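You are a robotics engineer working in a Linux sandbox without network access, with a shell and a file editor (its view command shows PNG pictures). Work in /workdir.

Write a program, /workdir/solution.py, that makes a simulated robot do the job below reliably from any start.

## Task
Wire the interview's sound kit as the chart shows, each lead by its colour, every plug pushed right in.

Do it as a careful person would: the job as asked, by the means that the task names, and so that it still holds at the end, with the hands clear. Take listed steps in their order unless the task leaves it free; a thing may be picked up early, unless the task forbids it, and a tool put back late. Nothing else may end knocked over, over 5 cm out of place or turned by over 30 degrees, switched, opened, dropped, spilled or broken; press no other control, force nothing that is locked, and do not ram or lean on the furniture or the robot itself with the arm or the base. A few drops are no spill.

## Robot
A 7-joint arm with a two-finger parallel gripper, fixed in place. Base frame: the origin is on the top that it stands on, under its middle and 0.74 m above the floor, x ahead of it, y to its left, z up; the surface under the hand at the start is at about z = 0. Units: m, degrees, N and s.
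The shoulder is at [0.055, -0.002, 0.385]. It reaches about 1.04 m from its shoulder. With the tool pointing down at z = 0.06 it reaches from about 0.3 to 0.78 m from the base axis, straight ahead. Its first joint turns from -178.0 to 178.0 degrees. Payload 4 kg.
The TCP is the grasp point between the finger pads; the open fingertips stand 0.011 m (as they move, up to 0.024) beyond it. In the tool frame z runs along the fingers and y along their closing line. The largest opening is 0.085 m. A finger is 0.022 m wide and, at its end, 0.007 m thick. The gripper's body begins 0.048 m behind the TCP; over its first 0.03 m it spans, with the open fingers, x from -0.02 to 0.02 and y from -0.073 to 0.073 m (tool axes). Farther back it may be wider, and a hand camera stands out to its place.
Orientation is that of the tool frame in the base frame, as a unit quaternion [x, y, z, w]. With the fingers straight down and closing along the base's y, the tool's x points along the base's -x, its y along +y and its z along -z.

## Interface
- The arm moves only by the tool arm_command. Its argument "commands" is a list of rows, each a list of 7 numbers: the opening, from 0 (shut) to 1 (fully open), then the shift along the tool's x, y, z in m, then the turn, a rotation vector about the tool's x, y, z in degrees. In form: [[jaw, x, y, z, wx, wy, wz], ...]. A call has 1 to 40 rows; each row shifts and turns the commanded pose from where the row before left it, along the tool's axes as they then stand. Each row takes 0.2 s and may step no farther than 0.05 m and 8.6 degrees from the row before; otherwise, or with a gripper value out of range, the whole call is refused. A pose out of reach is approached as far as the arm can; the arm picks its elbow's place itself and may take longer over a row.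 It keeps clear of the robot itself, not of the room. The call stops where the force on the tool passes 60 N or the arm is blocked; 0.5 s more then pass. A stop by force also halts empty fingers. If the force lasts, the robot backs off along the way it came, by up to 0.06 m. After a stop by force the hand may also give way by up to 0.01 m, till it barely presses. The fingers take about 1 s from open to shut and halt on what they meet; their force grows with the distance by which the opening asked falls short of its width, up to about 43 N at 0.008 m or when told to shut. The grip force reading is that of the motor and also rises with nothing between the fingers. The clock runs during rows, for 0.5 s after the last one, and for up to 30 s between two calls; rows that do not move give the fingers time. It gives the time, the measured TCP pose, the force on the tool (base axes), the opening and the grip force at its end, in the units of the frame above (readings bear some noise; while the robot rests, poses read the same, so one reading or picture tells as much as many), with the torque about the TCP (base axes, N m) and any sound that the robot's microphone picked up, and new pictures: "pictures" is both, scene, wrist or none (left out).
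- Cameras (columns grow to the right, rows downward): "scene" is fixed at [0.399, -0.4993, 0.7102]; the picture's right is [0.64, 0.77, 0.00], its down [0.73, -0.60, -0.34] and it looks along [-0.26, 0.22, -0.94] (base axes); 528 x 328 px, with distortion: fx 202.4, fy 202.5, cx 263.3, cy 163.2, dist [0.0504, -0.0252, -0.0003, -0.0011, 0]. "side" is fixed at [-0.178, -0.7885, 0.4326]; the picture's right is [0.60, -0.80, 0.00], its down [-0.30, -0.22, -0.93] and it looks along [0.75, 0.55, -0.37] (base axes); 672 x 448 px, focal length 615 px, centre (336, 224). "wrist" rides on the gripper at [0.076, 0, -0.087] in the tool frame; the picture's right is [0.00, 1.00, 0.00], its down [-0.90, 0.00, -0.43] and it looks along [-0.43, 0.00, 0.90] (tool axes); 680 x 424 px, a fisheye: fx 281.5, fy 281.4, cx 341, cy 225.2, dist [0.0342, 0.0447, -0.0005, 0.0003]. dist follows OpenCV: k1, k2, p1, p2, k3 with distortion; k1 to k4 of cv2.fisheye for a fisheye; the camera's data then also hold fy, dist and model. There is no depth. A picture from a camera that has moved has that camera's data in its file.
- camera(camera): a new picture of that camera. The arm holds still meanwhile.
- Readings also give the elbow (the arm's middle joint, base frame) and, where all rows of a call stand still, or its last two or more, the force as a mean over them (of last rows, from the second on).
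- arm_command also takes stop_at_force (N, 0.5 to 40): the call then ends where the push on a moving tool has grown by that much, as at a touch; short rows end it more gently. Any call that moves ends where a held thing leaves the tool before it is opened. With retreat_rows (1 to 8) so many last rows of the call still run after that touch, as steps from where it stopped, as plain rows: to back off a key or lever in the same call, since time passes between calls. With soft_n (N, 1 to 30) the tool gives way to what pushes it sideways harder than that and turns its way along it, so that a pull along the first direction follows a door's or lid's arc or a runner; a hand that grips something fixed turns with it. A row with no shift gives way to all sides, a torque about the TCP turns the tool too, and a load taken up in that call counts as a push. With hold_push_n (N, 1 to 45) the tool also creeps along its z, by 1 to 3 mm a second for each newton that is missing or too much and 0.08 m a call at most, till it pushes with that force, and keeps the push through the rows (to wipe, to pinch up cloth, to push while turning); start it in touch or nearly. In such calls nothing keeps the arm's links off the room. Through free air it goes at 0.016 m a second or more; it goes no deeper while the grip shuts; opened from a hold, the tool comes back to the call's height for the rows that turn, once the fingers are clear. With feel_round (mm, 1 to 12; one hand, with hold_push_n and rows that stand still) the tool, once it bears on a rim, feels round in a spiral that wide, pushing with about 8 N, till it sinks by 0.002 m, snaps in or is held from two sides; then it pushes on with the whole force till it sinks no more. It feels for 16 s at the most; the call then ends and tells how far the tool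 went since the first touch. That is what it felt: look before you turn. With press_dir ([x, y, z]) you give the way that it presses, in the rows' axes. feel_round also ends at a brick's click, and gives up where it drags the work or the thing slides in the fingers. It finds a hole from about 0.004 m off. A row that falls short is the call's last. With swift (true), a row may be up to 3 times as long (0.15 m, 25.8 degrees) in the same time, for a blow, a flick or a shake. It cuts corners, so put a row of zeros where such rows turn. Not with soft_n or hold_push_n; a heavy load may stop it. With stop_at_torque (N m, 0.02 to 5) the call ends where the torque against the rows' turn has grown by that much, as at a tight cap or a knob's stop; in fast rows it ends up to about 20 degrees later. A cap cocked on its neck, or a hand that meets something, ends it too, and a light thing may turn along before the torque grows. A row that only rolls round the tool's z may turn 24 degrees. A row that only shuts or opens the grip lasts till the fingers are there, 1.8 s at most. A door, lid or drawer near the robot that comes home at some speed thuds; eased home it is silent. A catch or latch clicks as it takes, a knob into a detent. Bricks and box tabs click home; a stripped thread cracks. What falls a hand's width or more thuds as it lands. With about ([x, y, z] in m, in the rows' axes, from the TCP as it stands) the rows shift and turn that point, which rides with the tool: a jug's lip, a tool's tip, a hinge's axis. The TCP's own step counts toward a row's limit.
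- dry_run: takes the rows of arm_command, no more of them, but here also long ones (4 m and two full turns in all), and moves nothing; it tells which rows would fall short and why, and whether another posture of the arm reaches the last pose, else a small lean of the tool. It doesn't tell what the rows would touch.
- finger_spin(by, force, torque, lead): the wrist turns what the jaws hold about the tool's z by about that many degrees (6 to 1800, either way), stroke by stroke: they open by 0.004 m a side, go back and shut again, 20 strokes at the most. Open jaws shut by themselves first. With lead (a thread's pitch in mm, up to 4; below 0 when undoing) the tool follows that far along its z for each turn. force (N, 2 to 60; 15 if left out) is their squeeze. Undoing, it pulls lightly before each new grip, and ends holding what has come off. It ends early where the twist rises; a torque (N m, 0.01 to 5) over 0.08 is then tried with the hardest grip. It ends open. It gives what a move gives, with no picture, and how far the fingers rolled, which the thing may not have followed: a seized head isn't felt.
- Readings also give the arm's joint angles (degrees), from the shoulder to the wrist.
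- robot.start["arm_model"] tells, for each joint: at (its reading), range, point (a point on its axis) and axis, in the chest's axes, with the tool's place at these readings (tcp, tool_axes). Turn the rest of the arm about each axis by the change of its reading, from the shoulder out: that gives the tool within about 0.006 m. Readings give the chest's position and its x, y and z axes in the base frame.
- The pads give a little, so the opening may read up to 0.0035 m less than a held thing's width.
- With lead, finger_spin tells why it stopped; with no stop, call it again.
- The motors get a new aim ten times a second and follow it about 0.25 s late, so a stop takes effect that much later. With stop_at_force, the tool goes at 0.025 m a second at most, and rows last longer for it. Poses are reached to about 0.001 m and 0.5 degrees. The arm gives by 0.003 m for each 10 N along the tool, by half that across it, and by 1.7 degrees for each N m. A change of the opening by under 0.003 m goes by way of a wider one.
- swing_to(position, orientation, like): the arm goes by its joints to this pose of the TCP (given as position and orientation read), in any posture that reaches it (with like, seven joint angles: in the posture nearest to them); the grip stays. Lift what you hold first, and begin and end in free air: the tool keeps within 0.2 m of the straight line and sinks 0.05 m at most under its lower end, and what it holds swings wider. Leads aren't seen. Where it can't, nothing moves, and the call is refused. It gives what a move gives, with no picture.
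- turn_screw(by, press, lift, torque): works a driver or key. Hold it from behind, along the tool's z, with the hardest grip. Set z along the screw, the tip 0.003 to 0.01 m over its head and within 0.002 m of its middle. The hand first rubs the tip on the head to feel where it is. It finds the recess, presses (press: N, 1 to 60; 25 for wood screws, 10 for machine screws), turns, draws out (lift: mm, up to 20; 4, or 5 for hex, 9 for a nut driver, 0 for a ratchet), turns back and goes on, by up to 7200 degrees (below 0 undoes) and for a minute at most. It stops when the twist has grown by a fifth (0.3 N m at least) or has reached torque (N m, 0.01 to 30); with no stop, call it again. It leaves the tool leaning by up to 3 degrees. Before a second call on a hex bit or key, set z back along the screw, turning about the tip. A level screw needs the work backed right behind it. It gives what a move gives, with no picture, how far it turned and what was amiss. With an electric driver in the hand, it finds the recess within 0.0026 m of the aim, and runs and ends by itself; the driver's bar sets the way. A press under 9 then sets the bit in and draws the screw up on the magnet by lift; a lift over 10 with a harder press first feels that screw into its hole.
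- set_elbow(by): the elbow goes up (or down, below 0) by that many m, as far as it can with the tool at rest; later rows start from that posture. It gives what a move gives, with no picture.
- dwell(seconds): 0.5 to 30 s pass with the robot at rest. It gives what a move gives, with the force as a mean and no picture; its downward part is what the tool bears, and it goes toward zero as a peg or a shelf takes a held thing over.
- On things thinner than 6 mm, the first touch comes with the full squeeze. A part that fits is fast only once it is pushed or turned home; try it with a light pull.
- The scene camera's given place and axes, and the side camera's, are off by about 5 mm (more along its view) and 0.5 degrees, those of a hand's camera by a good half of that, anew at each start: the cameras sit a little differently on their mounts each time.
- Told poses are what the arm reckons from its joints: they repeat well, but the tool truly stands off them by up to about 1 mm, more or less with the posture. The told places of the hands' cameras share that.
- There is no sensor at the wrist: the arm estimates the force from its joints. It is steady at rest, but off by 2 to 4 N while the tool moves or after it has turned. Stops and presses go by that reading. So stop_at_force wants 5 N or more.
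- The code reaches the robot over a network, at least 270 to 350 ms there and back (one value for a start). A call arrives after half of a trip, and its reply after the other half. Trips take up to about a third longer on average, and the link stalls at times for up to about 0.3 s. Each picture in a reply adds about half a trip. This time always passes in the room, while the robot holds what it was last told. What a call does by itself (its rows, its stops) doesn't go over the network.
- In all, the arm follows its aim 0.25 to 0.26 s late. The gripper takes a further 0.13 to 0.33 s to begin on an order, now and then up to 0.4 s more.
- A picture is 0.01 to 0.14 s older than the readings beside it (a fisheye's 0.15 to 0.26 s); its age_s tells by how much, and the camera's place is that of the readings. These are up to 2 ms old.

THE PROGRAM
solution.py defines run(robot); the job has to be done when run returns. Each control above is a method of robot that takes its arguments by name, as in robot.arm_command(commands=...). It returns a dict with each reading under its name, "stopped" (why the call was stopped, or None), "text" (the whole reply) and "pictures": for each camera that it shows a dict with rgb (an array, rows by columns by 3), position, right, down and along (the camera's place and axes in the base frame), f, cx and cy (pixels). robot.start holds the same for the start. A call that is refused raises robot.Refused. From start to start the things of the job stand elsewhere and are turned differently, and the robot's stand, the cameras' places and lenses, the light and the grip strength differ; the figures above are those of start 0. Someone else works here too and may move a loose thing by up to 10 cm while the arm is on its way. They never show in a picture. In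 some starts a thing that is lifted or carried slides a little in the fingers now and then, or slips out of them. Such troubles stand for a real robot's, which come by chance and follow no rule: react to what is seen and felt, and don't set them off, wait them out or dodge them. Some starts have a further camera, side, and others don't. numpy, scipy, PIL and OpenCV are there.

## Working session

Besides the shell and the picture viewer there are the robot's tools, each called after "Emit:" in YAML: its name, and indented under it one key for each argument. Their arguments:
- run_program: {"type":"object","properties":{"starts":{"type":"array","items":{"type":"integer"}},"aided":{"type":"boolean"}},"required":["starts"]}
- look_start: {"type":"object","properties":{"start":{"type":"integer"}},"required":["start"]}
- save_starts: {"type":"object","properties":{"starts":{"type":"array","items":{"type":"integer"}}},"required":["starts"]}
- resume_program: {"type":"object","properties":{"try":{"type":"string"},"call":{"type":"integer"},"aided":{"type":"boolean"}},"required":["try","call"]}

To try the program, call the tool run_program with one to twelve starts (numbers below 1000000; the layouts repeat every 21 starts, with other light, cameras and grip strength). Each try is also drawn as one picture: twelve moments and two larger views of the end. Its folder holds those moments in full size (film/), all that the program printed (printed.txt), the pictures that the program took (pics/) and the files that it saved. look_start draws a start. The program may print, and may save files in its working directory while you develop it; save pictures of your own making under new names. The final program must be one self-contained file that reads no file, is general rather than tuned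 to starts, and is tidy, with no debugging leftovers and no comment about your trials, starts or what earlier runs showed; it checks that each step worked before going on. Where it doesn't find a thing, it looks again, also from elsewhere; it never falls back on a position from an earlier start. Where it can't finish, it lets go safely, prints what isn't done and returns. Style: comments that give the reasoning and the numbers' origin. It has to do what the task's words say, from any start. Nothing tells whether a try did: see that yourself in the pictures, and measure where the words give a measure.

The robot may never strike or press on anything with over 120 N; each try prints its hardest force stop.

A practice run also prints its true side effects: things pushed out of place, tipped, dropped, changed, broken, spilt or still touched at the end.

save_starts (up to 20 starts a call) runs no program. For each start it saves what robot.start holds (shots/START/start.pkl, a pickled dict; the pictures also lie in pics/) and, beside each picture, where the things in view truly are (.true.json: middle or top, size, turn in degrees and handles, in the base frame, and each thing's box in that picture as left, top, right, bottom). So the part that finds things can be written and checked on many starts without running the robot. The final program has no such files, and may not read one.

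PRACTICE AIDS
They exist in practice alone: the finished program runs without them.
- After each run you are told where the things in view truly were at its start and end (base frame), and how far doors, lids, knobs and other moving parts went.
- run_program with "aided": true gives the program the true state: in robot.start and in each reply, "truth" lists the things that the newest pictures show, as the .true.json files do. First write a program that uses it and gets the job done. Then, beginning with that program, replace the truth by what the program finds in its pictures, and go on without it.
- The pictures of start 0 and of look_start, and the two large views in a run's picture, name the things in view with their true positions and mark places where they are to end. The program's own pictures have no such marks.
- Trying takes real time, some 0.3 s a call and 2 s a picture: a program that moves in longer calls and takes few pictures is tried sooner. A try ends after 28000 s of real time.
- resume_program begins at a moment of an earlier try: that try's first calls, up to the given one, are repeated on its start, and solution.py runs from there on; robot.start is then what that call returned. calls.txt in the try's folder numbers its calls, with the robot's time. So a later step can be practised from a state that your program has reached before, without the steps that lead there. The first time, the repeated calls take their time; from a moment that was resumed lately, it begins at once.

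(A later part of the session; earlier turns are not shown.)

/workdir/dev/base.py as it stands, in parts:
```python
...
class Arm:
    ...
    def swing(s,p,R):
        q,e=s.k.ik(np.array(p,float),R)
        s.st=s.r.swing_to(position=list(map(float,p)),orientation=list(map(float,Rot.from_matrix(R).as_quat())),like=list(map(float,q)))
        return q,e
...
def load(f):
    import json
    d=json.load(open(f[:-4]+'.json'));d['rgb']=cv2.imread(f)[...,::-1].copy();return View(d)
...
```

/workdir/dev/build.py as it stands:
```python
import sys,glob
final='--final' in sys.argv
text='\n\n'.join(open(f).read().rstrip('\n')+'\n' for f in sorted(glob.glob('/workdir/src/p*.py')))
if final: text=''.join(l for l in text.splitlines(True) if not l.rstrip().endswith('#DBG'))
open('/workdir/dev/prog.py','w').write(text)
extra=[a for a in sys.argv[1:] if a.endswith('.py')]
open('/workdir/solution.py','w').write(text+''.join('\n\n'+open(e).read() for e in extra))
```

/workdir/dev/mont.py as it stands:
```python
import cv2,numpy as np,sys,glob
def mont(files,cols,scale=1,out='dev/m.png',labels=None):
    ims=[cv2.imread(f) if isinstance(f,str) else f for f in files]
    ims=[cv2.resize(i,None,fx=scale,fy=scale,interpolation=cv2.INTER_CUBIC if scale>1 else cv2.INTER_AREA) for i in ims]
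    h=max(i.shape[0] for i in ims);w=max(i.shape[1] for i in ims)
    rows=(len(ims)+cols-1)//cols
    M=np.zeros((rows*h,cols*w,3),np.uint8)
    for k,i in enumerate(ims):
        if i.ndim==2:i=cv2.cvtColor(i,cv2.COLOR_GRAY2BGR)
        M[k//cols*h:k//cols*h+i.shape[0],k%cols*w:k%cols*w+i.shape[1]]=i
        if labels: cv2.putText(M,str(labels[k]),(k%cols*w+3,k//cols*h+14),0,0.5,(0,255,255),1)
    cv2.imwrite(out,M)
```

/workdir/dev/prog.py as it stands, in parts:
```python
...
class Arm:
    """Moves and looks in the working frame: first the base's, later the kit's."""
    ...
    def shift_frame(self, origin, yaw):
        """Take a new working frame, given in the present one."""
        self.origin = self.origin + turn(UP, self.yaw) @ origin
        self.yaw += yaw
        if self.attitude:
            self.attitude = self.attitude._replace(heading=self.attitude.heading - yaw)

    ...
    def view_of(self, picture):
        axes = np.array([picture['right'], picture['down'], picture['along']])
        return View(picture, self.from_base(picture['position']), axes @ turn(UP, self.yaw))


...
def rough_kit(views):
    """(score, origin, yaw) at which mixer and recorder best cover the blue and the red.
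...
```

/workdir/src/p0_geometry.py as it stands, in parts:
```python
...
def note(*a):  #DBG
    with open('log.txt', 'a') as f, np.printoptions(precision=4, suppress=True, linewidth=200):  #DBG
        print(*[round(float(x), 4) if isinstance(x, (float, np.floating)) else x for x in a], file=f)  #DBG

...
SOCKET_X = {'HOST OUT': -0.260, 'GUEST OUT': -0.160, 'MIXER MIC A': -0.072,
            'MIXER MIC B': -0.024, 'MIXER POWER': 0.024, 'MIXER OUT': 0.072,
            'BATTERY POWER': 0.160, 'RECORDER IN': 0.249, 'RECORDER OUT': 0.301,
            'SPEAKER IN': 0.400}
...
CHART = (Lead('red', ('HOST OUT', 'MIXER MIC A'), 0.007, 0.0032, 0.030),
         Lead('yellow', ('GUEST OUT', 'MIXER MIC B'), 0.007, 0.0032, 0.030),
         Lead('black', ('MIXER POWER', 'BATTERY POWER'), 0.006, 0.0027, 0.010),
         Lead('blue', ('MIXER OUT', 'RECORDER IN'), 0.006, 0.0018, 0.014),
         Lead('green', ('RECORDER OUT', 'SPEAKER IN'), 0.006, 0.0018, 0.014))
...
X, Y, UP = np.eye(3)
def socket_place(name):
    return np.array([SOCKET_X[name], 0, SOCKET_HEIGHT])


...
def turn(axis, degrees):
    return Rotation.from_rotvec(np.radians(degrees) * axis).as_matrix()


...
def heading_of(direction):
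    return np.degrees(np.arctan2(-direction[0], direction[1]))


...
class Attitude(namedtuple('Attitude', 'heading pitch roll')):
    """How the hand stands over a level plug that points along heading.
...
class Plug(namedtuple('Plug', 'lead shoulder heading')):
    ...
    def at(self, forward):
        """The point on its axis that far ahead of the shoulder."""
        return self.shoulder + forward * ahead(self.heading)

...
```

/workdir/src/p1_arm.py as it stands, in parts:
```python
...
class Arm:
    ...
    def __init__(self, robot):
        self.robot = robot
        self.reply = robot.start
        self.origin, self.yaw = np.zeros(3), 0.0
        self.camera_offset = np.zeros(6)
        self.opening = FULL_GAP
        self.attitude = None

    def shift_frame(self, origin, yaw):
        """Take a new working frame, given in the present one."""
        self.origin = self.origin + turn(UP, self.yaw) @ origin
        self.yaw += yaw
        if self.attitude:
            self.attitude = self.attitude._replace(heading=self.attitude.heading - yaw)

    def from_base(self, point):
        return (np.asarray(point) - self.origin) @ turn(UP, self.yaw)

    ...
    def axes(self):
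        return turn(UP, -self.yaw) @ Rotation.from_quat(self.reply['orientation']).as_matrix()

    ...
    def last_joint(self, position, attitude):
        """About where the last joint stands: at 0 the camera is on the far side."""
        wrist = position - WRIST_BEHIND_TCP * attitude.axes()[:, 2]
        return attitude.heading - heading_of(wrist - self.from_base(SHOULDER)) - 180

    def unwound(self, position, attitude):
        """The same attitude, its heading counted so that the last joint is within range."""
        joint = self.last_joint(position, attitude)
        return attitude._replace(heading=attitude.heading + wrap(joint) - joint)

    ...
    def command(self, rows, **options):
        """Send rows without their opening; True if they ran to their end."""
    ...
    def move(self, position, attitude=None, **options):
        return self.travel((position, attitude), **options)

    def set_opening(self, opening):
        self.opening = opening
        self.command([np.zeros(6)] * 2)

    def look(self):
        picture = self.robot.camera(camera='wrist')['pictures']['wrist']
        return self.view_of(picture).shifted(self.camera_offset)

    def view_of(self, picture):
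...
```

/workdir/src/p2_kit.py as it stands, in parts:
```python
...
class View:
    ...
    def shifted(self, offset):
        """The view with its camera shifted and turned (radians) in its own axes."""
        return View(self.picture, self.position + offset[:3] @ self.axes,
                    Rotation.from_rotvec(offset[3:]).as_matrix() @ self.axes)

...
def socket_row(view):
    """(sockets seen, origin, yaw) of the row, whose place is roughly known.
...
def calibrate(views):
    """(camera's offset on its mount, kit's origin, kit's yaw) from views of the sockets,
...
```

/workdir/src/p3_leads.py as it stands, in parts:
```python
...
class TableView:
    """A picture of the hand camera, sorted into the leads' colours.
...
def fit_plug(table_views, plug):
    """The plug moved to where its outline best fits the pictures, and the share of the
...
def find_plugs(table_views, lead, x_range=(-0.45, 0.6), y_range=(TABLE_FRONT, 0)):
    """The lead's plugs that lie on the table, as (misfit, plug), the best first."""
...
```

View /workdir/start0/pics/000_side.png

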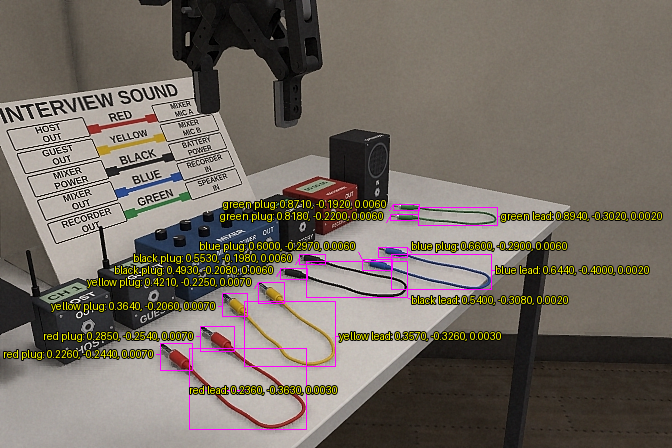

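```bash
cd /workdir && ls runs/004_start0 runs/005_start0 runs/005_start0/pics && head -c 2500 runs/004_start0/calls.txt; cat dev/base.py; python3 -c "
import sys;sys.path.insert(0,'dev')
from mont import mont
import glob
mont([f'runs/005_start{s}/pics/'+sorted(x.split('/')[-1] for x in glob.glob(f'runs/005_start{s}/pics/*wrist.png'))[1] for s in (0,3,4,14,16,30)],2,1,'dev/m1.png')"
```

```text
runs/004_start0:
calls.txt
film
film.png
pics
printed.txt
solution.py

runs/005_start0:
calls.txt
film
film.png
pics
printed.txt
solution.py

runs/005_start0/pics:
000_scene.json
000_scene.png
000_side.json
000_side.png
000_wrist.json
000_wrist.png
004_wrist.json
004_wrist.png
006_wrist.json
006_wrist.png
009_wrist.json
009_wrist.png
012_wrist.json
012_wrist.png
015_wrist.json
015_wrist.png
017_wrist.json
017_wrist.png
020_wrist.json
020_wrist.png
022_wrist.json
022_wrist.png
025_wrist.json
025_wrist.png
027_wrist.json
027_wrist.png
030_wrist.json
030_wrist.png
033_wrist.json
033_wrist.png
1 5.0 s swing_to
2 6.2 s arm_command
3 8.4 s arm_command
4 9.7 s arm_command
5 12.6 s arm_command
6 13.8 s arm_command
7 15.8 s arm_command
8 17.0 s arm_command
9 18.9 s arm_command
10 19.4 s camera
11 22.3 s arm_command
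12 39.9 s arm_command
13 40.5 s camera
14 42.7 s arm_command
15 44.3 s arm_command
16 44.8 s camera
17 47.6 s arm_command
18 50.1 s arm_command
19 51.4 s arm_command
20 54.2 s arm_command
21 55.4 s arm_command
22 57.1 s arm_command
23 58.4 s arm_command
24 60.6 s arm_command
25 61.1 s camera
26 64.3 s arm_command
27 69.0 s arm_command
28 69.7 s camera
29 71.4 s arm_command
30 72.9 s arm_command
31 73.4 s camera
32 75.3 s arm_command
33 77.7 s arm_command
34 79.7 s arm_command
35 82.9 s arm_command
36 84.9 s arm_command
37 86.8 s arm_command
38 88.2 s arm_command
39 90.8 s arm_command
40 91.4 s camera
41 94.4 s arm_command
42 100.0 s arm_command
43 100.5 s camera
44 102.2 s arm_command
45 104.5 s arm_command
46 105.0 s camera
47 106.9 s arm_command
import numpy as np, cv2
from scipy.spatial.transform import Rotation as Rot
def unit(v): v=np.asarray(v,float); return v/np.linalg.norm(v)
def rot(axis,deg): return Rot.from_rotvec(unit(axis)*np.radians(deg)).as_matrix()
UP=np.array([0,0,1.])
def tool_frame(heading,pitch=0,roll=0):
    f=np.array([np.cos(np.radians(heading)),np.sin(np.radians(heading)),0])
    R=np.column_stack([-f,np.cross(-UP,-f),-UP])
    R=rot(np.cross(f,UP),pitch)@R
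    return rot(f,roll)@R
class Kin:
    def __init__(s,st):
        m=st['arm_model']; s.at=np.array(m['at']); s.rng=np.array(m['range'])
        A=np.array(st['chest axes']).T; c=np.array(st['chest position'])
        s.pt=np.array(m['point'])@A.T+c; s.ax=np.array(m['axis'])@A.T; s.ax/=np.linalg.norm(s.ax,axis=1)[:,None]
        s.p0=np.array(st['position']); s.R0=Rot.from_quat(st['orientation']).as_matrix()
    def fk(s,q):
        R=np.eye(3);t=np.zeros(3);P=[];A=[]
        Rs=Rot.from_rotvec(s.ax*np.radians(q-s.at)[:,None]).as_matrix()
        for i in range(7):
            P.append(R@s.pt[i]+t);A.append(R@s.ax[i])
            t=t+R@(s.pt[i]-Rs[i]@s.pt[i]);R=R@Rs[i]
        return R@s.p0+t,R@s.R0,np.array(P),np.array(A)
    def ik(s,p,R,q0=None):
        if q0 is None:
            b=np.degrees(np.arctan2(*(p-0.3*R[:,2]-s.pt[1])[1::-1]))
            h=np.degrees(np.arctan2(-R[1,0],-R[0,0]))
            q0=np.array([b,35,0,90,0,55,(h-b+360)%360-180.])
        q=np.array(q0,float)
        for it in range(150):
            pp,RR,P,A=s.fk(q)
            e=np.r_[p-pp,0.3*Rot.from_matrix(R@RR.T).as_rotvec()]
            if np.linalg.norm(e)<2e-4:break
            J=np.vstack([np.cross(A,pp-P).T,0.3*A.T])
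            W=np.array([1,1,0.15,1,1,1,1])
            dq=np.degrees(W*(J.T@np.linalg.solve((J*W)@J.T+1e-4*np.eye(6),e)))
            dq*=min(1,15/np.abs(dq).max())
            q=np.clip(q+dq,s.rng[:,0],s.rng[:,1])
        return q,np.linalg.norm(e)
class Arm:
    def __init__(s,robot):
        s.r=robot;s.st=robot.start;s.jaw=min(1,s.st['finger_gap']/0.085)
        try: s.k=Kin(robot.start)
        except KeyError: s.k=None
    @property
    def p(s): return np.array(s.st['position'])
    @property
    def R(s): return Rot.from_quat(s.st['orientation']).as_matrix()
    def rows(s,p,R,step=0.04,turn=8,p0=None,R0=None):
        p0=s.p if p0 is None else p0;R0=s.R if R0 is None else R0
        w=Rot.from_matrix(R0.T@R).as_rotvec()
        n=int(max(1,np.ceil(np.linalg.norm(p-p0)/step),np.ceil(np.degrees(np.linalg.norm(w))/turn)))
        return [[s.jaw,*map(float,(R0@Rot.from_rotvec(w*i/n).as_matrix()).T@(p-p0)/n),*map(float,np.degrees(w)/n)] for i in range(n)]
    def cmd(s,rows,**k):
        k.setdefault('pictures','none')
        for i in range(0,len(rows),40):
            s.st=s.r.arm_command(commands=rows[i:i+40],**k)
            if s.st['stopped']:break
        return s.st
    def move(s,p,R=None,step=0.04,turn=8,**k):
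        R=s.R if R is None else R
        return s.cmd(s.rows(np.array(p,float),R,step,turn),**k)
    def swing(s,p,R):
        q,e=s.k.ik(np.array(p,float),R)
        s.st=s.r.swing_to(position=list(map(float,p)),orientation=list(map(float,Rot.from_matrix(R).as_quat())),like=list(map(float,q)))
        return q,e
    def look(s,cam='wrist'):
        r=s.r.camera(camera=cam); return r['pictures'][cam]
    def show(s,tag=''):
        st=s.st
        print(tag,'t',st['clock'],'p',st['position'],'F',st['contact_force'],'T',st['ft_torque'],'gap',st['finger_gap'],st['finger_force'],'q',st['joint angles'],'stop',st['stopped'],flush=True)
class View:
    def __init__(s,d):
        s.rgb=np.asarray(d['rgb']); s.c=np.array(d['position'],float)
        M=np.array([d['right'],d['down'],d['along']],float); u,_,vt=np.linalg.svd(M); s.M=u@vt
        s.f=np.array([d['f'],d.get('fy',d['f'])]);s.pp=np.array([d['cx'],d['cy']]);s.model=d.get('model');s.k=np.array(d.get('dist',np.zeros(5)),float)
    def project(s,P):
        q=(np.asarray(P,float)-s.c)@s.M.T
        x,y,z=q[...,0],q[...,1],q[...,2];k=s.k
        if s.model=='fisheye':
            r=np.maximum(np.hypot(x,y),1e-9);t=np.arctan2(r,z);t2=t*t
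            g=t*(1+t2*(k[0]+t2*(k[1]+t2*(k[2]+t2*k[3]))))/r
            u,v=x*g,y*g
        else:
            z=np.maximum(z,1e-6);x=x/z;y=y/z;r2=np.minimum(x*x+y*y,3);g=1+r2*(k[0]+r2*(k[1]+r2*k[4]))
            u=x*g+2*k[2]*x*y+k[3]*(r2+2*x*x);v=y*g+k[2]*(r2+2*y*y)+2*k[3]*x*y
        return np.stack([u,v],-1)*s.f+s.pp
    def ray(s,uv):
        n=(np.asarray(uv,float)-s.pp)/s.f;k=s.k
        rd=np.maximum(np.linalg.norm(n,axis=-1,keepdims=True),1e-9);t=rd.copy()
        for _ in range(12):
            t2=t*t
            t=rd/(1+t2*(k[0]+t2*(k[1]+t2*(k[2]+t2*k[3])))) if s.model=='fisheye' else rd/(1+t2*(k[0]+t2*k[1]))
        if s.model!='fisheye':t=np.arctan(t)
        return np.concatenate([n/rd*np.sin(t),np.cos(t)],-1)@s.M
    def hit(s,uv,p,n):
        d=s.ray(uv);return s.c+d*(np.dot(np.asarray(p)-s.c,n)/(d@n))[...,None]
    def sample(s,P,img=None):
        uv=s.project(P).astype(np.float32)
        return cv2.remap(s.rgb if img is None else img,uv[...,0],uv[...,1],cv2.INTER_CUBIC)
def load(f):
    import json
    d=json.load(open(f[:-4]+'.json'));d['rgb']=cv2.imread(f)[...,::-1].copy();return View(d)
def grid(o,a,b,ra,rb,res):
    A,B=np.meshgrid(np.arange(ra[0],ra[1]+res/2,res),np.arange(rb[0],rb[1]+res/2,res))
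    return np.asarray(o,float)+A[...,None]*np.asarray(a,float)+B[...,None]*np.asarray(b,float)
def tri(views,uvs):
    A=np.zeros((3,3));b=np.zeros(3)
    for v,uv in zip(views,uvs):
        d=v.ray(uv);Q=np.eye(3)-np.outer(d,d);A+=Q;b+=Q@v.c
    return np.linalg.solve(A,b)
```

View /workdir/dev/m1.png

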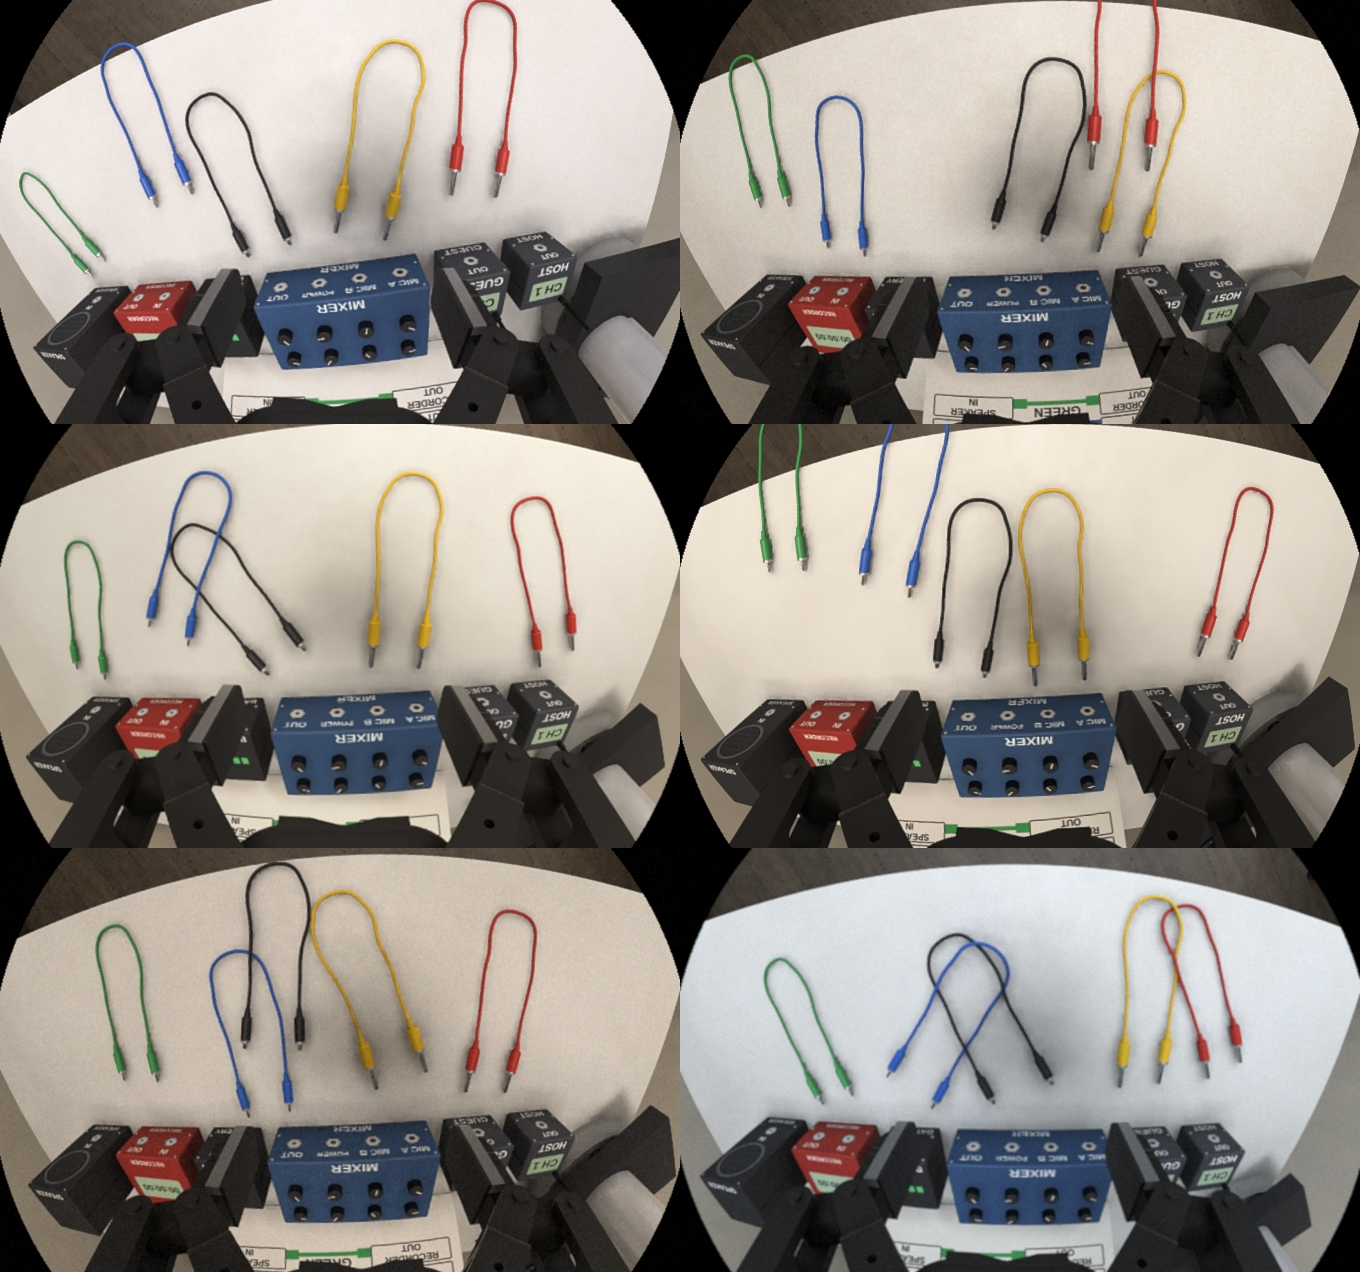

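```bash
cd /workdir && cat runs/005_start0/solution.py; cat runs/004_start0/solution.py | head -80; cut -c1-260 runs/004_start0/printed.txt | tail -50
```

```text
import sys,os,time,pickle
sys.path.insert(0,'/workdir/dev')
from base import *
from coarse import coarse
def run(robot):
    a=Arm(robot)
    b=coarse([View(p) for p in robot.start['pictures'].values()]);print('COARSE',[float(x) for x in b])
    K=rot(UP,b[3]);o=np.array([b[1],b[2],0])
    first=True
    for u,v,z,h,pi,ro in [(0,-.15,.22,0,0,0),(-.16,-.15,.22,0,0,0),(.16,-.15,.22,0,0,0),(.3,-.15,.22,0,0,10),
        (.28,-.1,.12,0,20,15),(.12,-.1,.12,0,25,0),(-.04,-.1,.12,0,25,0),(-.2,-.1,.12,0,25,0),(-.08,-.1,.12,-35,20,0),(.08,-.1,.12,35,20,0),(0,-.12,.09,0,40,0),(0,-.07,.13,0,0,0)]:
        p=o+K@[u,v,z];R=tool_frame(b[3]+90+h,pi,-ro)
        if first: a.swing(p,R);first=False;a.move(p,R)
        else: a.move(p,R)
        a.cmd([[1,0,0,0,0,0,0]]*2,pictures='wrist');a.show()
        print('err',np.round(a.p-p,4),np.round(Rot.from_matrix(a.R@R.T).as_rotvec(degrees=True),2))
import sys,os,time,pickle
sys.path.insert(0,'/workdir/dev')
from base import *
SH={'red':.005,'yellow':.005,'black':.015,'blue':.013,'green':.013}
PIN={'red':.03,'yellow':.03,'black':.01,'blue':.014,'green':.014}
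def run(robot):
    a=Arm(robot)
    def truth(col): return [(t['centre'],t['yaw'],t['tilt']) for t in a.st.get('truth',[]) if t['name']==col+' plug']
    def tail(): print('   ',[l for l in a.st['text'].split('\n') if l.split(':')[0] not in ('clock','position','orientation','contact_force','ft_torque','finger_gap','finger_force','joint angles','elbow','chest position','chest axes')],set(a.st)-{'clock','position','orientation','contact_force','ft_torque','finger_gap','finger_force','joint angles','elbow','chest position','chest axes'})
    a.swing([0.3,-0.25,0.15],tool_frame(90,15));a.move(a.p,pictures='wrist')
    for col,idx,jx in (('red',0,0.183),('red',1,0.364),('blue',0,0.508)):
        tr=sorted(truth(col));print(tr)
        c,yaw,_=tr[idx]
        h=yaw+90;d=np.array([np.cos(np.radians(h)),np.sin(np.radians(h)),0]);th=15
        R=tool_frame(h,th);G=np.array(c)+d*(SH[col]-.017)
        r=c[2]; dd=(r-0.0005-0.011*np.sin(np.radians(th)))/np.cos(np.radians(th))
        tcp=G-R[:,2]*(0.024-dd)
        a.jaw=0.028/0.085
        a.move(tcp+[0,0,.04],R,pictures='wrist');a.show('hover')
        a.move(tcp+[0,0,.006],R);a.show('low')
        a.move(tcp-[0,0,.004],R,step=0.001,stop_at_force=5,pictures='wrist');a.show('touch');print(tcp);tail()
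        a.move(a.p+[0,0,0.001],R);a.show('up')
        a.jaw=0;a.cmd([[0,0,0,0,0,0,0]],pictures='wrist');a.show('grip');print(truth(col))
        Gt=a.R.T@(G-a.p);Gt[1]=0;print('Gt',Gt)
        a.move(a.p+[0,0,.03],R,pictures='wrist');a.show('lift');print(truth(col))
        R=tool_frame(90,th);f=np.array([0,1.,0]);J=np.array([jx,-0.145,0.036])
        pre=J-f*(0.017+PIN[col]+0.01)-R@Gt
        a.move(pre,R,step=0.02,pictures='wrist');a.show('pre');print(truth(col));a.look('side')
        a.move(pre+f*0.02,R,step=0.002,stop_at_force=5,pictures='wrist');a.show('in');tail();print(truth(col))
        a.cmd([[0,0,0,0,0,0,0]]*5,hold_push_n=20,feel_round=4,press_dir=list(R.T@f),pictures='wrist');a.show('feel');tail();print(truth(col));a.look('side')
        a.jaw=0.028/0.085;a.cmd([[a.jaw,0,0,0,0,0,0]],pictures='wrist');a.show('open');print(truth(col))
        a.move(a.p-R[:,2]*0.08,pictures='wrist');a.show('away');print(truth(col));a.look('side')
        a.move([0.45,-0.25,0.25],pictures='wrist')
away t 44.3 p [0.1791, -0.2071, 0.131] F [0.6, -1.5, 1.2] T [0.23, 0.04, -0.29] gap 0.0284 0.1 q [-69.5, 33.7, -1.6, 132.4, -11.3, 28.0, -11.5] stop None
[([0.19, -0.183, 0.007], -14.0, 90), ([0.296, -0.249, 0.007], -44.0, 90)]
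[([0.19, -0.183, 0.007], -14.0, 90), ([0.296, -0.249, 0.007], -44.0, 90)]
hover t 50.1 p [0.2835, -0.2615, 0.0664] F [1.5, -0.6, 1.6] T [0.06, 0.07, -0.03] gap 0.0284 0.0 q [-66.6, 46.8, -5.5, 123.2, -35.3, 18.2, -37.1] stop None
low t 51.4 p [0.2838, -0.2626, 0.0325] F [1.6, 0.6, 2.5] T [-0.16, 0.23, -0.17] gap 0.0284 0.1 q [-68.6, 52.5, -8.3, 122.3, -36.4, 13.0, -34.7] stop None
touch t 54.2 p [0.2841, -0.2614, 0.0258] F [-0.4, 0.1, 2.4] T [0.14, 0.13, -0.03] gap 0.0284 0.0 q [-68.7, 53.6, -8.9, 122.4, -36.8, 11.4, -34.5] stop stopped in row 10: the force on the tool changed by as much as was asked; the commanded pose now lies on the 
[ 0.28402906 -0.26139627  0.02652923]
    ["joints allow a turn about the tool's z of: [180.0, -320.0]", "stopped in row 10: the force on the tool changed by as much as was asked; the commanded pose now lies on the row's line, as far along as the tool got"] {'truth', "joints allow a turn about the
up t 55.4 p [0.2843, -0.2613, 0.0267] F [1.0, 0.6, -0.3] T [0.07, 0.27, -0.13] gap 0.0284 0.1 q [-68.5, 53.4, -8.7, 122.3, -36.5, 11.8, -34.4] stop None
grip t 57.1 p [0.2841, -0.2612, 0.0265] F [1.9, -0.4, -0.8] T [0.2, 0.32, -0.04] gap 0.014 42.6 q [-68.5, 53.5, -8.7, 122.3, -36.5, 11.8, -34.4] stop None
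[([0.19, -0.183, 0.007], -14.0, 90), ([0.296, -0.249, 0.007], -43.0, 90)]
Gt [9.86541944e-05 0.00000000e+00 2.01408521e-02]
lift t 58.4 p [0.2848, -0.2608, 0.0568] F [0.5, -1.0, 0.6] T [0.16, 0.19, 0.23] gap 0.014 43.1 q [-67.1, 48.4, -6.3, 123.0, -36.2, 16.7, -36.1] stop None
[([0.19, -0.183, 0.007], -14.0, 90), ([0.297, -0.249, 0.038], -44.0, 91)]
pre t 60.6 p [0.3634, -0.2078, 0.055] F [-2.4, 0.1, 0.0] T [0.23, -0.12, -0.13] gap 0.014 43.0 q [-45.2, 50.4, -2.3, 112.0, -18.4, 29.4, -29.6] stop None
[([0.189, -0.184, 0.007], 24.0, 90), ([0.364, -0.191, 0.035], 0.0, 90)]
in t 64.3 p [0.364, -0.1957, 0.0564] F [-0.7, 1.2, 1.5] T [-0.28, 0.06, -0.03] gap 0.014 42.5 q [-44.0, 49.8, -2.6, 113.8, -19.0, 27.9, -30.3] stop stopped in row 10: the force on the tool changed by as much as was asked; the commanded pose now lies on the row
    ["joints allow a turn about the tool's z of: [190.0, -290.0]", "stopped in row 10: the force on the tool changed by as much as was asked; the commanded pose now lies on the row's line, as far along as the tool got"] {'truth', "joints allow a turn about the
[([0.189, -0.184, 0.007], 25.0, 90), ([0.364, -0.179, 0.037], 0.0, 90)]
feel t 69.0 p [0.3628, -0.1689, 0.0588] F [1.4, -2.7, -0.3] T [0.27, 0.4, -0.03] gap 0.014 42.7 q [-39.7, 47.9, -2.5, 118.9, -20.7, 22.1, -32.6] stop stopped in row 5: it sank and bears again, or is held from two sides; the commanded pose is now the measured o
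    ['mean force: [-0.96, -7.19, 2.25]', "joints allow a turn about the tool's z of: [190.0, -290.0]", 'the tool went since the first touch: [-0.0013, 0.0264, 0.0025]', 'stopped in row 5: it sank and bears again, or is held from two sides; the commanded pose i
[([0.189, -0.185, 0.007], 29.0, 90), ([0.363, -0.153, 0.039], 0.0, 89)]
open t 71.4 p [0.3628, -0.1688, 0.0588] F [-1.4, 0.3, 1.0] T [-0.23, -0.28, -0.26] gap 0.0276 0.0 q [-39.6, 47.9, -2.5, 119.0, -20.7, 22.1, -32.6] stop None
[([0.189, -0.185, 0.007], 29.0, 90), ([0.363, -0.153, 0.038], 0.0, 89)]
away t 72.9 p [0.3632, -0.1897, 0.1372] F [-0.3, 0.2, 0.9] T [-0.15, -0.1, -0.04] gap 0.0276 0.1 q [-38.9, 37.0, 1.8, 116.2, -17.7, 36.0, -34.7] stop None
[([0.189, -0.185, 0.007], 29.0, 90), ([0.363, -0.153, 0.038], 0.0, 89)]
[([0.6, -0.297, 0.006], 7.0, 90), ([0.66, -0.29, 0.006], 7.0, 90)]
hover t 77.7 p [0.6022, -0.3075, 0.0665] F [0.0, -0.1, 0.2] T [-0.07, -0.13, -0.1] gap 0.0276 0.2 q [-33.8, 71.5, 4.2, 47.6, -15.9, 71.9, -41.5] stop None
low t 79.7 p [0.6013, -0.3072, 0.0335] F [-0.5, 1.5, 0.1] T [-0.22, 0.11, -0.13] gap 0.0276 0.1 q [-33.8, 74.3, 4.1, 47.6, -16.1, 69.1, -40.4] stop None
touch t 82.9 p [0.601, -0.3067, 0.0257] F [-0.6, -1.3, 1.1] T [0.09, -0.02, 0.0] gap 0.0276 0.1 q [-33.7, 75.1, 4.1, 47.3, -16.1, 68.6, -40.4] stop stopped in row 11: the force on the tool changed by as much as was asked; the commanded pose now lies on the row
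[ 0.60115786 -0.30642997  0.02652923]
    ["joints allow a turn about the tool's z of: [150.0, -240.0]", "stopped in row 11: the force on the tool changed by as much as was asked; the commanded pose now lies on the row's line, as far along as the tool got"] {'truth', "joints allow a turn about the
up t 84.9 p [0.6007, -0.3061, 0.0265] F [0.3, -0.4, 0.5] T [-0.11, -0.03, 0.02] gap 0.0276 0.0 q [-33.8, 75.3, 4.1, 46.7, -16.1, 69.5, -40.5] stop None
grip t 86.8 p [0.6006, -0.3061, 0.0263] F [1.7, -0.4, 1.0] T [-0.01, 0.11, 0.16] gap 0.012 42.4 q [-33.8, 75.2, 4.1, 47.0, -16.3, 69.2, -40.9] stop None
[([0.6, -0.297, 0.006], 7.0, 90), ([0.66, -0.29, 0.006], 7.0, 90)]
Gt [0.0004368  0.         0.02092606]
lift t 88.2 p [0.6006, -0.3062, 0.056] F [-0.6, -0.2, 2.1] T [0.04, -0.18, -0.25] gap 0.012 42.9 q [-33.7, 72.0, 4.2, 48.6, -16.0, 70.3, -40.7] stop None
[([0.6, -0.297, 0.036], 7.0, 90), ([0.66, -0.289, 0.006], 7.0, 90)]
pre t 90.8 p [0.5075, -0.1906, 0.0561] F [1.4, -2.1, 0.3] T [0.2, 0.11, 0.09] gap 0.012 42.5 q [-29.9, 56.2, 2.1, 90.5, -21.1, 43.0, -42.0] stop None
[([0.508, -0.181, 0.036], 0.0, 89), ([0.67, -0.28, 0.006], -46.0, 90)]
in t 94.4 p [0.5087, -0.1806, 0.0561] F [-1.4, 0.9, -1.0] T [-0.19, -0.18, -0.18] gap 0.012 42.3 q [-28.9, 55.8, 2.0, 91.7, -21.6, 41.9, -42.6] stop stopped in row 9: the force on the tool changed by as much as was asked; the commanded pose now lies on the row
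    ["joints allow a turn about the tool's z of: [160.0, -280.0]", "stopped in row 9: the force on the tool changed by as much as was asked; the commanded pose now lies on the row's line, as far along as the tool got"] {'truth', "joints allow a turn about the 
[([0.509, -0.172, 0.036], 0.0, 89), ([0.67, -0.28, 0.006], -46.0, 90)]
feel t 100.0 p [0.5063, -0.1667, 0.0588] F [0.2, 1.1, -2.2] T [-0.21, 0.26, 0.01] gap 0.012 42.6 q [-26.7, 54.1, 2.4, 95.4, -22.3, 38.1, -43.8] stop stopped in row 5: it sank and bears again, or is held from two sides; the commanded pose is now the measured on
    ['mean force: [-0.47, -5.99, -0.17]', "joints allow a turn about the tool's z of: [160.0, -290.0]", 'the tool went since the first touch: [-0.0024, 0.0142, 0.0025]', 'heard: snap', 'stopped in row 5: it sank and bears again, or is held from two sides; the 
[([0.507, -0.158, 0.038], -1.0, 90), ([0.67, -0.281, 0.006], -46.0, 90)]
open t 102.2 p [0.5063, -0.1666, 0.0588] F [-0.2, 2.0, -2.4] T [-0.1, 0.15, 0.0] gap 0.0284 0.1 q [-26.6, 54.1, 2.4, 95.5, -22.3, 38.1, -43.8] stop None
[([0.507, -0.158, 0.038], -1.0, 90), ([0.67, -0.281, 0.006], -46.0, 90)]
away t 104.5 p [0.5067, -0.1869, 0.1356] F [-0.8, 1.4, -1.1] T [-0.18, -0.13, -0.08] gap 0.0284 0.0 q [-27.1, 46.4, 5.0, 92.8, -20.1, 48.7, -45.5] stop None
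[([0.507, -0.158, 0.038], -1.0, 90), ([0.67, -0.281, 0.006], -46.0, 90)]
```

```bash
cd /workdir && cat > dev/t.py <<'EOF'
import sys;sys.path.insert(0,'dev')
import pickle,glob,prog,json
from prog import *
prog.note=lambda *a:None
np.set_printoptions(precision=3,suppress=True,linewidth=200)
for d in sorted(glob.glob('shots/*'),key=lambda d:int(d.split('/')[1])):
    st=pickle.load(open(d+'/start.pkl','rb'))
    class R: start=st
    arm=Arm(R)
    sc,o,yaw=rough_kit([arm.view_of(p) for p in st['pictures'].values()]);arm.shift_frame(o,yaw)
    print(d[6:],round(sc,2),o[:2],yaw,arm.position,st['orientation'],st['joint angles'],list(st['pictures']))
EOF
python3 dev/t.py
```

```text
0 0.31 [ 0.43  -0.144] -6 [-0.202 -0.293  0.338] [0.0, 1.0, 0.0, 0.0] [-68.1, 21.0, 5.1, 93.5, -2.0, 65.6, -106.3] ['scene', 'wrist', 'side']
1 0.37 [0.416 0.206] 42 [-0.166 -0.269  0.322] [-0.001, 1.0, 0.001, 0.001] [24.2, 27.7, 57.1, 98.8, -25.1, 67.3, -140.1] ['scene', 'wrist', 'side']
2 0.4 [0.416 0.22 ] 42 [-0.137 -0.324  0.32 ] [0.001, 1.0, 0.0, 0.001] [17.5, 34.2, 51.6, 87.2, -27.7, 72.0, -142.2] ['scene', 'wrist', 'side']
3 0.38 [ 0.444 -0.158] 0 [0.094 0.232 0.282] [0.0, 1.0, 0.0, 0.0] [-22.2, 41.3, -53.8, 88.4, 35.0, 68.4, 142.0] ['scene', 'wrist', 'side']
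4 0.32 [0.444 0.178] 42 [0.095 0.153 0.329] [0.001, 1.0, 0.001, 0.0] [38.6, 30.0, -10.4, 81.4, 5.5, 69.0, 130.2] ['scene', 'wrist', 'side']
5 0.42 [0.416 0.22 ] 45 [-0.2   -0.296  0.373] [0.001, 1.0, 0.0, -0.001] [11.9, 23.3, 42.8, 88.9, -16.2, 74.3, -147.1] ['scene', 'wrist', 'side']
6 0.41 [0.416 0.206] 45 [-0.014 -0.059  0.35 ] [0.001, 1.0, 0.0, 0.001] [-11.6, 24.9, -47.8, 94.4, 19.5, 69.4, 139.5] ['scene', 'wrist', 'side']
7 0.4 [0.444 0.164] 48 [0.107 0.275 0.362] [-0.001, 1.0, -0.001, 0.0] [59.2, 27.5, -0.4, 78.5, 0.2, 74.1, 120.5] ['scene', 'wrist', 'side']
8 0.35 [0.402 0.206] 42 [-0.022 -0.067  0.33 ] [0.0, 1.0, 0.0, 0.0] [-12.9, 23.0, -46.3, 100.5, 18.2, 64.3, 140.8] ['scene', 'wrist', 'side']
10 0.4 [0.458 0.164] 45 [0.106 0.14  0.283] [0.0, 1.0, 0.0, 0.0] [36.3, 33.1, -8.9, 85.0, 5.5, 62.3, 133.6] ['scene', 'wrist', 'side']
11 0.41 [0.458 0.178] 45 [-0.118 -0.232  0.292] [0.0, 1.0, 0.001, -0.001] [18.7, 34.0, 43.8, 90.0, -25.1, 66.3, -149.5] ['scene', 'wrist', 'side']
12 0.41 [0.416 0.206] 45 [0.104 0.091 0.331] [0.0, 1.0, 0.0, 0.0] [37.9, 29.9, -8.6, 81.0, 4.6, 69.4, 133.0] ['scene', 'wrist', 'side']
13 0.37 [0.402 0.206] 42 [-0.113 -0.249  0.328] [0.0, 1.0, 0.0, 0.0] [28.6, 26.2, 52.7, 97.7, -22.4, 67.4, -149.9] ['scene', 'wrist', 'side']
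14 0.39 [0.416 0.206] 45 [0.086 0.008 0.33 ] [0.001, 1.0, 0.001, 0.0] [18.4, 30.8, -24.3, 82.4, 12.9, 69.5, 135.7] ['scene', 'wrist', 'side']
15 0.38 [0.43 0.22] 45 [-0.271 -0.28   0.375] [-0.001, 1.0, 0.0, 0.0] [2.4, 17.6, 36.0, 94.3, -10.8, 71.6, -144.2] ['scene', 'wrist', 'side']
16 0.36 [0.416 0.206] 45 [0.105 0.212 0.328] [0.0, 1.0, 0.0, 0.0] [62.1, 31.2, 8.9, 79.0, -4.9, 70.1, 127.2] ['scene', 'wrist', 'side']
17 0.35 [0.458 0.164] 45 [0.101 0.16  0.304] [0.0, 1.0, 0.0, 0.0] [37.3, 31.3, -11.1, 84.2, 6.4, 65.1, 130.5] ['scene', 'wrist', 'side']
18 0.42 [0.444 0.164] 45 [0.1   0.077 0.357] [0.001, 1.0, 0.001, 0.001] [26.2, 28.3, -15.2, 79.4, 7.5, 73.2, 138.1] ['scene', 'wrist', 'side']
19 0.36 [ 0.43  -0.158] 0 [0.036 0.216 0.366] [0.0, 1.0, 0.0, 0.0] [-28.2, 24.1, -52.0, 93.6, 19.8, 72.0, 152.5] ['scene', 'wrist', 'side']
20 0.34 [ 0.444 -0.144] 0 [0.043 0.222 0.339] [0.0, 1.0, 0.0, 0.0] [-26.4, 31.6, -57.5, 92.5, 27.9, 71.4, 143.7] ['scene', 'wrist', 'side']
21 0.28 [ 0.43  -0.144] 0 [-0.321 -0.261  0.311] [0.0, 1.0, -0.001, 0.0] [-80.6, 19.1, 3.7, 101.9, -1.4, 59.0, -95.3] ['scene', 'wrist', 'side']
30 0.35 [0.486 0.136] 45 [0.02  0.244 0.351] [0.0, 1.0, 0.001, 0.0] [46.1, 18.2, -5.3, 95.1, 1.8, 66.7, 128.1] ['scene', 'wrist', 'side']
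42 0.3 [ 0.43  -0.144] -6 [-0.092 -0.317  0.324] [0.0, 1.0, -0.001, 0.0] [-55.0, 31.1, 10.7, 79.9, -5.8, 69.4, -113.8] ['scene', 'wrist', 'side']
```

```bash
cd /workdir && python3 - <<'EOF'
import re
s=open('src/p1_arm.py').read()
s=s.replace('''    def set_opening(self, opening):''','''    def swing(self, position, attitude):
        """Go there by the joints, ending with the elbow up and the last joint mid-range."""
        frame = turn(UP, self.yaw)
        target = self.origin + frame @ position
        attitude = self.unwound(position, attitude)
        like = [heading_of(target) + 90, 35, 0, 90, 0, 55, self.last_joint(position, attitude)]
        self.reply = self.robot.swing_to(
            position=target.tolist(), like=[float(angle) for angle in like],
            orientation=Rotation.from_matrix(frame @ attitude.axes()).as_quat().tolist())
        note('   swing', like, self.reply['joint angles'], self.reply['stopped'])  #DBG
        self.attitude = attitude

    def set_opening(self, opening):''')
s=s.replace('''        self.attitude = None

''','''        self.attitude = self.unwound(self.position, Attitude(heading_of(-self.axes[:, 0]), 0, 0))

''')
s=s.replace('''        if self.attitude:
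            self.attitude = self.attitude._replace(heading=self.attitude.heading - yaw)
''','''        self.attitude = self.attitude._replace(heading=self.attitude.heading - yaw)
''')
open('src/p1_arm.py','w').write(s)
s=open('src/p2_kit.py').read()
s+='''

OVERVIEW = np.array([0, -0.15, 0.22])
# The hand crosses the chart (0.27 high) at a height that a swing may sink 0.05 from.
CROSSING_HEIGHT = 0.38
# Far and near, straight and turned views of the row: together they tell the camera's
# offset from the kit's place.
CALIBRATION_POSES = (((-0.16, -0.15, 0.22), (0, 0, 0)), ((-0.20, -0.10, 0.12), (0, 25, 0)),
                     ((-0.08, -0.10, 0.12), (-35, 20, 0)), ((0.08, -0.10, 0.12), (35, 20, 0)),
                     ((0.28, -0.10, 0.12), (0, 20, 15)), ((0.16, -0.15, 0.22), (0, 0, 0)))


def find_kit(arm):
    """Make the kit's frame the working frame and calibrate the hand camera; True if done."""
    pictures = list(arm.robot.start['pictures'].values())
    arm.move(np.r_[arm.position[:2], CROSSING_HEIGHT])
    for bearing in (None, 0, 45, -45, 90, -90):
        if bearing is not None:
            # Look again, from the fixed camera and from above another part of the table.
            arm.move(np.r_[arm.position[:2], CROSSING_HEIGHT])
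            lookout = arm.from_base(turn(UP, bearing) @ [0.45, 0, CROSSING_HEIGHT])
            arm.swing(lookout, Attitude(bearing - arm.yaw, 0, 0))
            pictures = [arm.picture('scene'), arm.picture('wrist')]
        score, origin, yaw = rough_kit([arm.view_of(picture) for picture in pictures])
        note('rough', score, origin, yaw)  #DBG
        if score < 0.1:
            continue
        arm.shift_frame(origin, yaw)
        arm.swing(np.r_[OVERVIEW[:2], CROSSING_HEIGHT], Attitude(0, 0, 0))
        arm.move(OVERVIEW)
        pictures = [arm.picture('wrist')]
        count, origin, yaw = socket_row(arm.view_of(pictures[0]))
        note('row', count, origin, yaw)  #DBG
        if count < 4.5:
            continue
        arm.shift_frame(origin, yaw)
        for position, attitude in CALIBRATION_POSES:
            arm.move(np.array(position), Attitude(*attitude))
            pictures.append(arm.picture('wrist'))
        result = calibrate([arm.view_of(picture) for picture in pictures])
        if result:
            arm.camera_offset = result[0]
            arm.shift_frame(*result[1:])
            note('KIT', arm.origin, arm.yaw, arm.camera_offset)  #DBG
            return True
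    return False
'''
open('src/p2_kit.py','w').write(s)
s=open('src/p1_arm.py').read()
s=s.replace('''    def look(self):
        picture = self.robot.camera(camera='wrist')['pictures']['wrist']
        return self.view_of(picture).shifted(self.camera_offset)
''','''    def picture(self, camera):
        return self.robot.camera(camera=camera)['pictures'][camera]

    def look(self):
        return self.view_of(self.picture('wrist')).shifted(self.camera_offset)
''')
open('src/p1_arm.py','w').write(s)
EOF
cat > dev/exp1.py <<'EOF'
def run(robot):
    arm = Arm(robot)
    assert find_kit(arm)
    def tv():
        return TableView(arm.look(), arm.position, arm.axes, arm.gap)
    def truth(col):
        return [(np.round(arm.from_base(t['centre'])*1e3,1), round(t['yaw']-arm.yaw,1), t['tilt']) for t in arm.reply.get('truth',[]) if t['name']==col+' plug']
    def still(n=4):
        arm.command([np.zeros(6)]*n)
        return np.array(arm.reply.get('mean force'))@turn(UP,arm.yaw)
    for lead,name in ((CHART[3],'MIXER OUT'),(CHART[2],'MIXER POWER'),(CHART[0],'HOST OUT')):
        T=[]
        for dx in (-.07,.07):
            arm.move(np.array([max(SOCKET_X[name],-.2)+.05+dx,-.15,.22]),Attitude(0,0,0));T.append(tv())
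        found=find_plugs(T,lead)
        plug=min((p for _,p in found),key=lambda p:p.shoulder[0])
        att=Attitude(plug.heading,12,0)
        def tcp_for(plug):
            ax=att._replace(heading=plug.heading).axes()
            low=0.024*ax[2,2]-0.011*abs(ax[2,0])
            z=0.0008-low
            depth=(plug.shoulder[2]-z)/ax[2,2]
            return plug.at(-0.017)-depth*ax[:,2],depth
        arm.opening=2*lead.radius+0.012
        arm.move(tcp_for(plug)[0]+0.04*UP,att)
        p2,m=fit_plug([tv()],plug)
        note('PLUG',lead.colour,plug.shoulder*1e3,plug.heading,'hover',p2.shoulder*1e3,p2.heading,m,'centre',p2.at((lead.pin_length-.04)/2)*1e3,truth(lead.colour))
        plug=p2;att=att._replace(heading=plug.heading)
        tcp,depth=tcp_for(plug)
        arm.move(tcp+0.008*UP,att);arm.move(tcp,att,step=0.004,stop_at_force=5)
        arm.set_opening(0);arm.look()
        sh=(plug.shoulder-arm.position)@arm.axes;note('shoulder in tool',sh*1e3);sh[1]=0
        arm.move(arm.position+0.045*UP);arm.look()
        att=att._replace(heading=0)
        def pose(dx,depth,dz): return socket_place(name)+[dx,depth-lead.pin_length,dz]-att.axes()@sh
        def where(): return (arm.position+arm.axes@sh+lead.pin_length*Y-socket_place(name))*1e3
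        arm.move(pose(0,-.015,0),att,step=0.02);arm.look();arm.move(pose(0,-.004,0));arm.look();note('PRE',where(),truth(lead.colour))
        for dx,dz in [(0,0)]+[(d,0) for d in (-1,-2,-3,1,2,3)]+[(0,d) for d in (-1,-2,-3,1,2,3)]:
            arm.move(pose(dx/1e3,-.004,dz/1e3));a=where()
            ok=arm.move(pose(dx/1e3,.005,dz/1e3),step=0.002,stop_at_force=5);b=where()
            f=still()
            note('POKE',lead.colour,dx,dz,ok,np.round(a,1),np.round(b,1),f)
            arm.move(pose(dx/1e3,-.004,dz/1e3))
        arm.move(pose(0,-.004,0));arm.look();f0=still()
        if not arm.move(pose(0,.005,0),step=0.002,stop_at_force=5):
            note('centre poke failed');arm.command([np.zeros(6)]*3,hold_push_n=8,feel_round=3,press_dir=list(Y@arm.axes))
        w=where();arm.look()
        arm.move(pose(w[0]/1e3,lead.pin_length-.006,w[2]/1e3),step=0.003,stop_at_force=15)
        for k in range(16):
            arm.command([np.r_[0.001*Y@arm.axes,0,0,0]]+[np.zeros(6)]*4);f=np.array(arm.reply['mean force'])@turn(UP,arm.yaw)
            note('PUSH',lead.colour,np.round(where(),1),f-f0,arm.reply.get('heard'))
            if abs(f-f0)[1]>28:break
        arm.look();note('T',truth(lead.colour))
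        for k in range(24):
            arm.command([np.r_[-0.001*Y@arm.axes,0,0,0]]+[np.zeros(6)]*4);f=np.array(arm.reply['mean force'])@turn(UP,arm.yaw)
            note('PULL',lead.colour,np.round(where(),1),f-f0,arm.reply.get('heard'))
            if (f-f0)[1]>28 or where()[1]<lead.pin_length*1e3-5:break
        arm.look();note('T',truth(lead.colour))
        w=where()
        arm.move(pose(w[0]/1e3,lead.pin_length+.008,w[2]/1e3),step=0.002,stop_at_force=18);note('AGAIN',where(),arm.reply.get('heard'))
        arm.set_opening(2*lead.radius+0.012);arm.move(arm.position-0.06*arm.axes[:,2]);arm.look();note('T',truth(lead.colour))
EOF
python3 dev/build.py dev/exp1.py && python3 -c "import solution"
```

```text
(no output)
```

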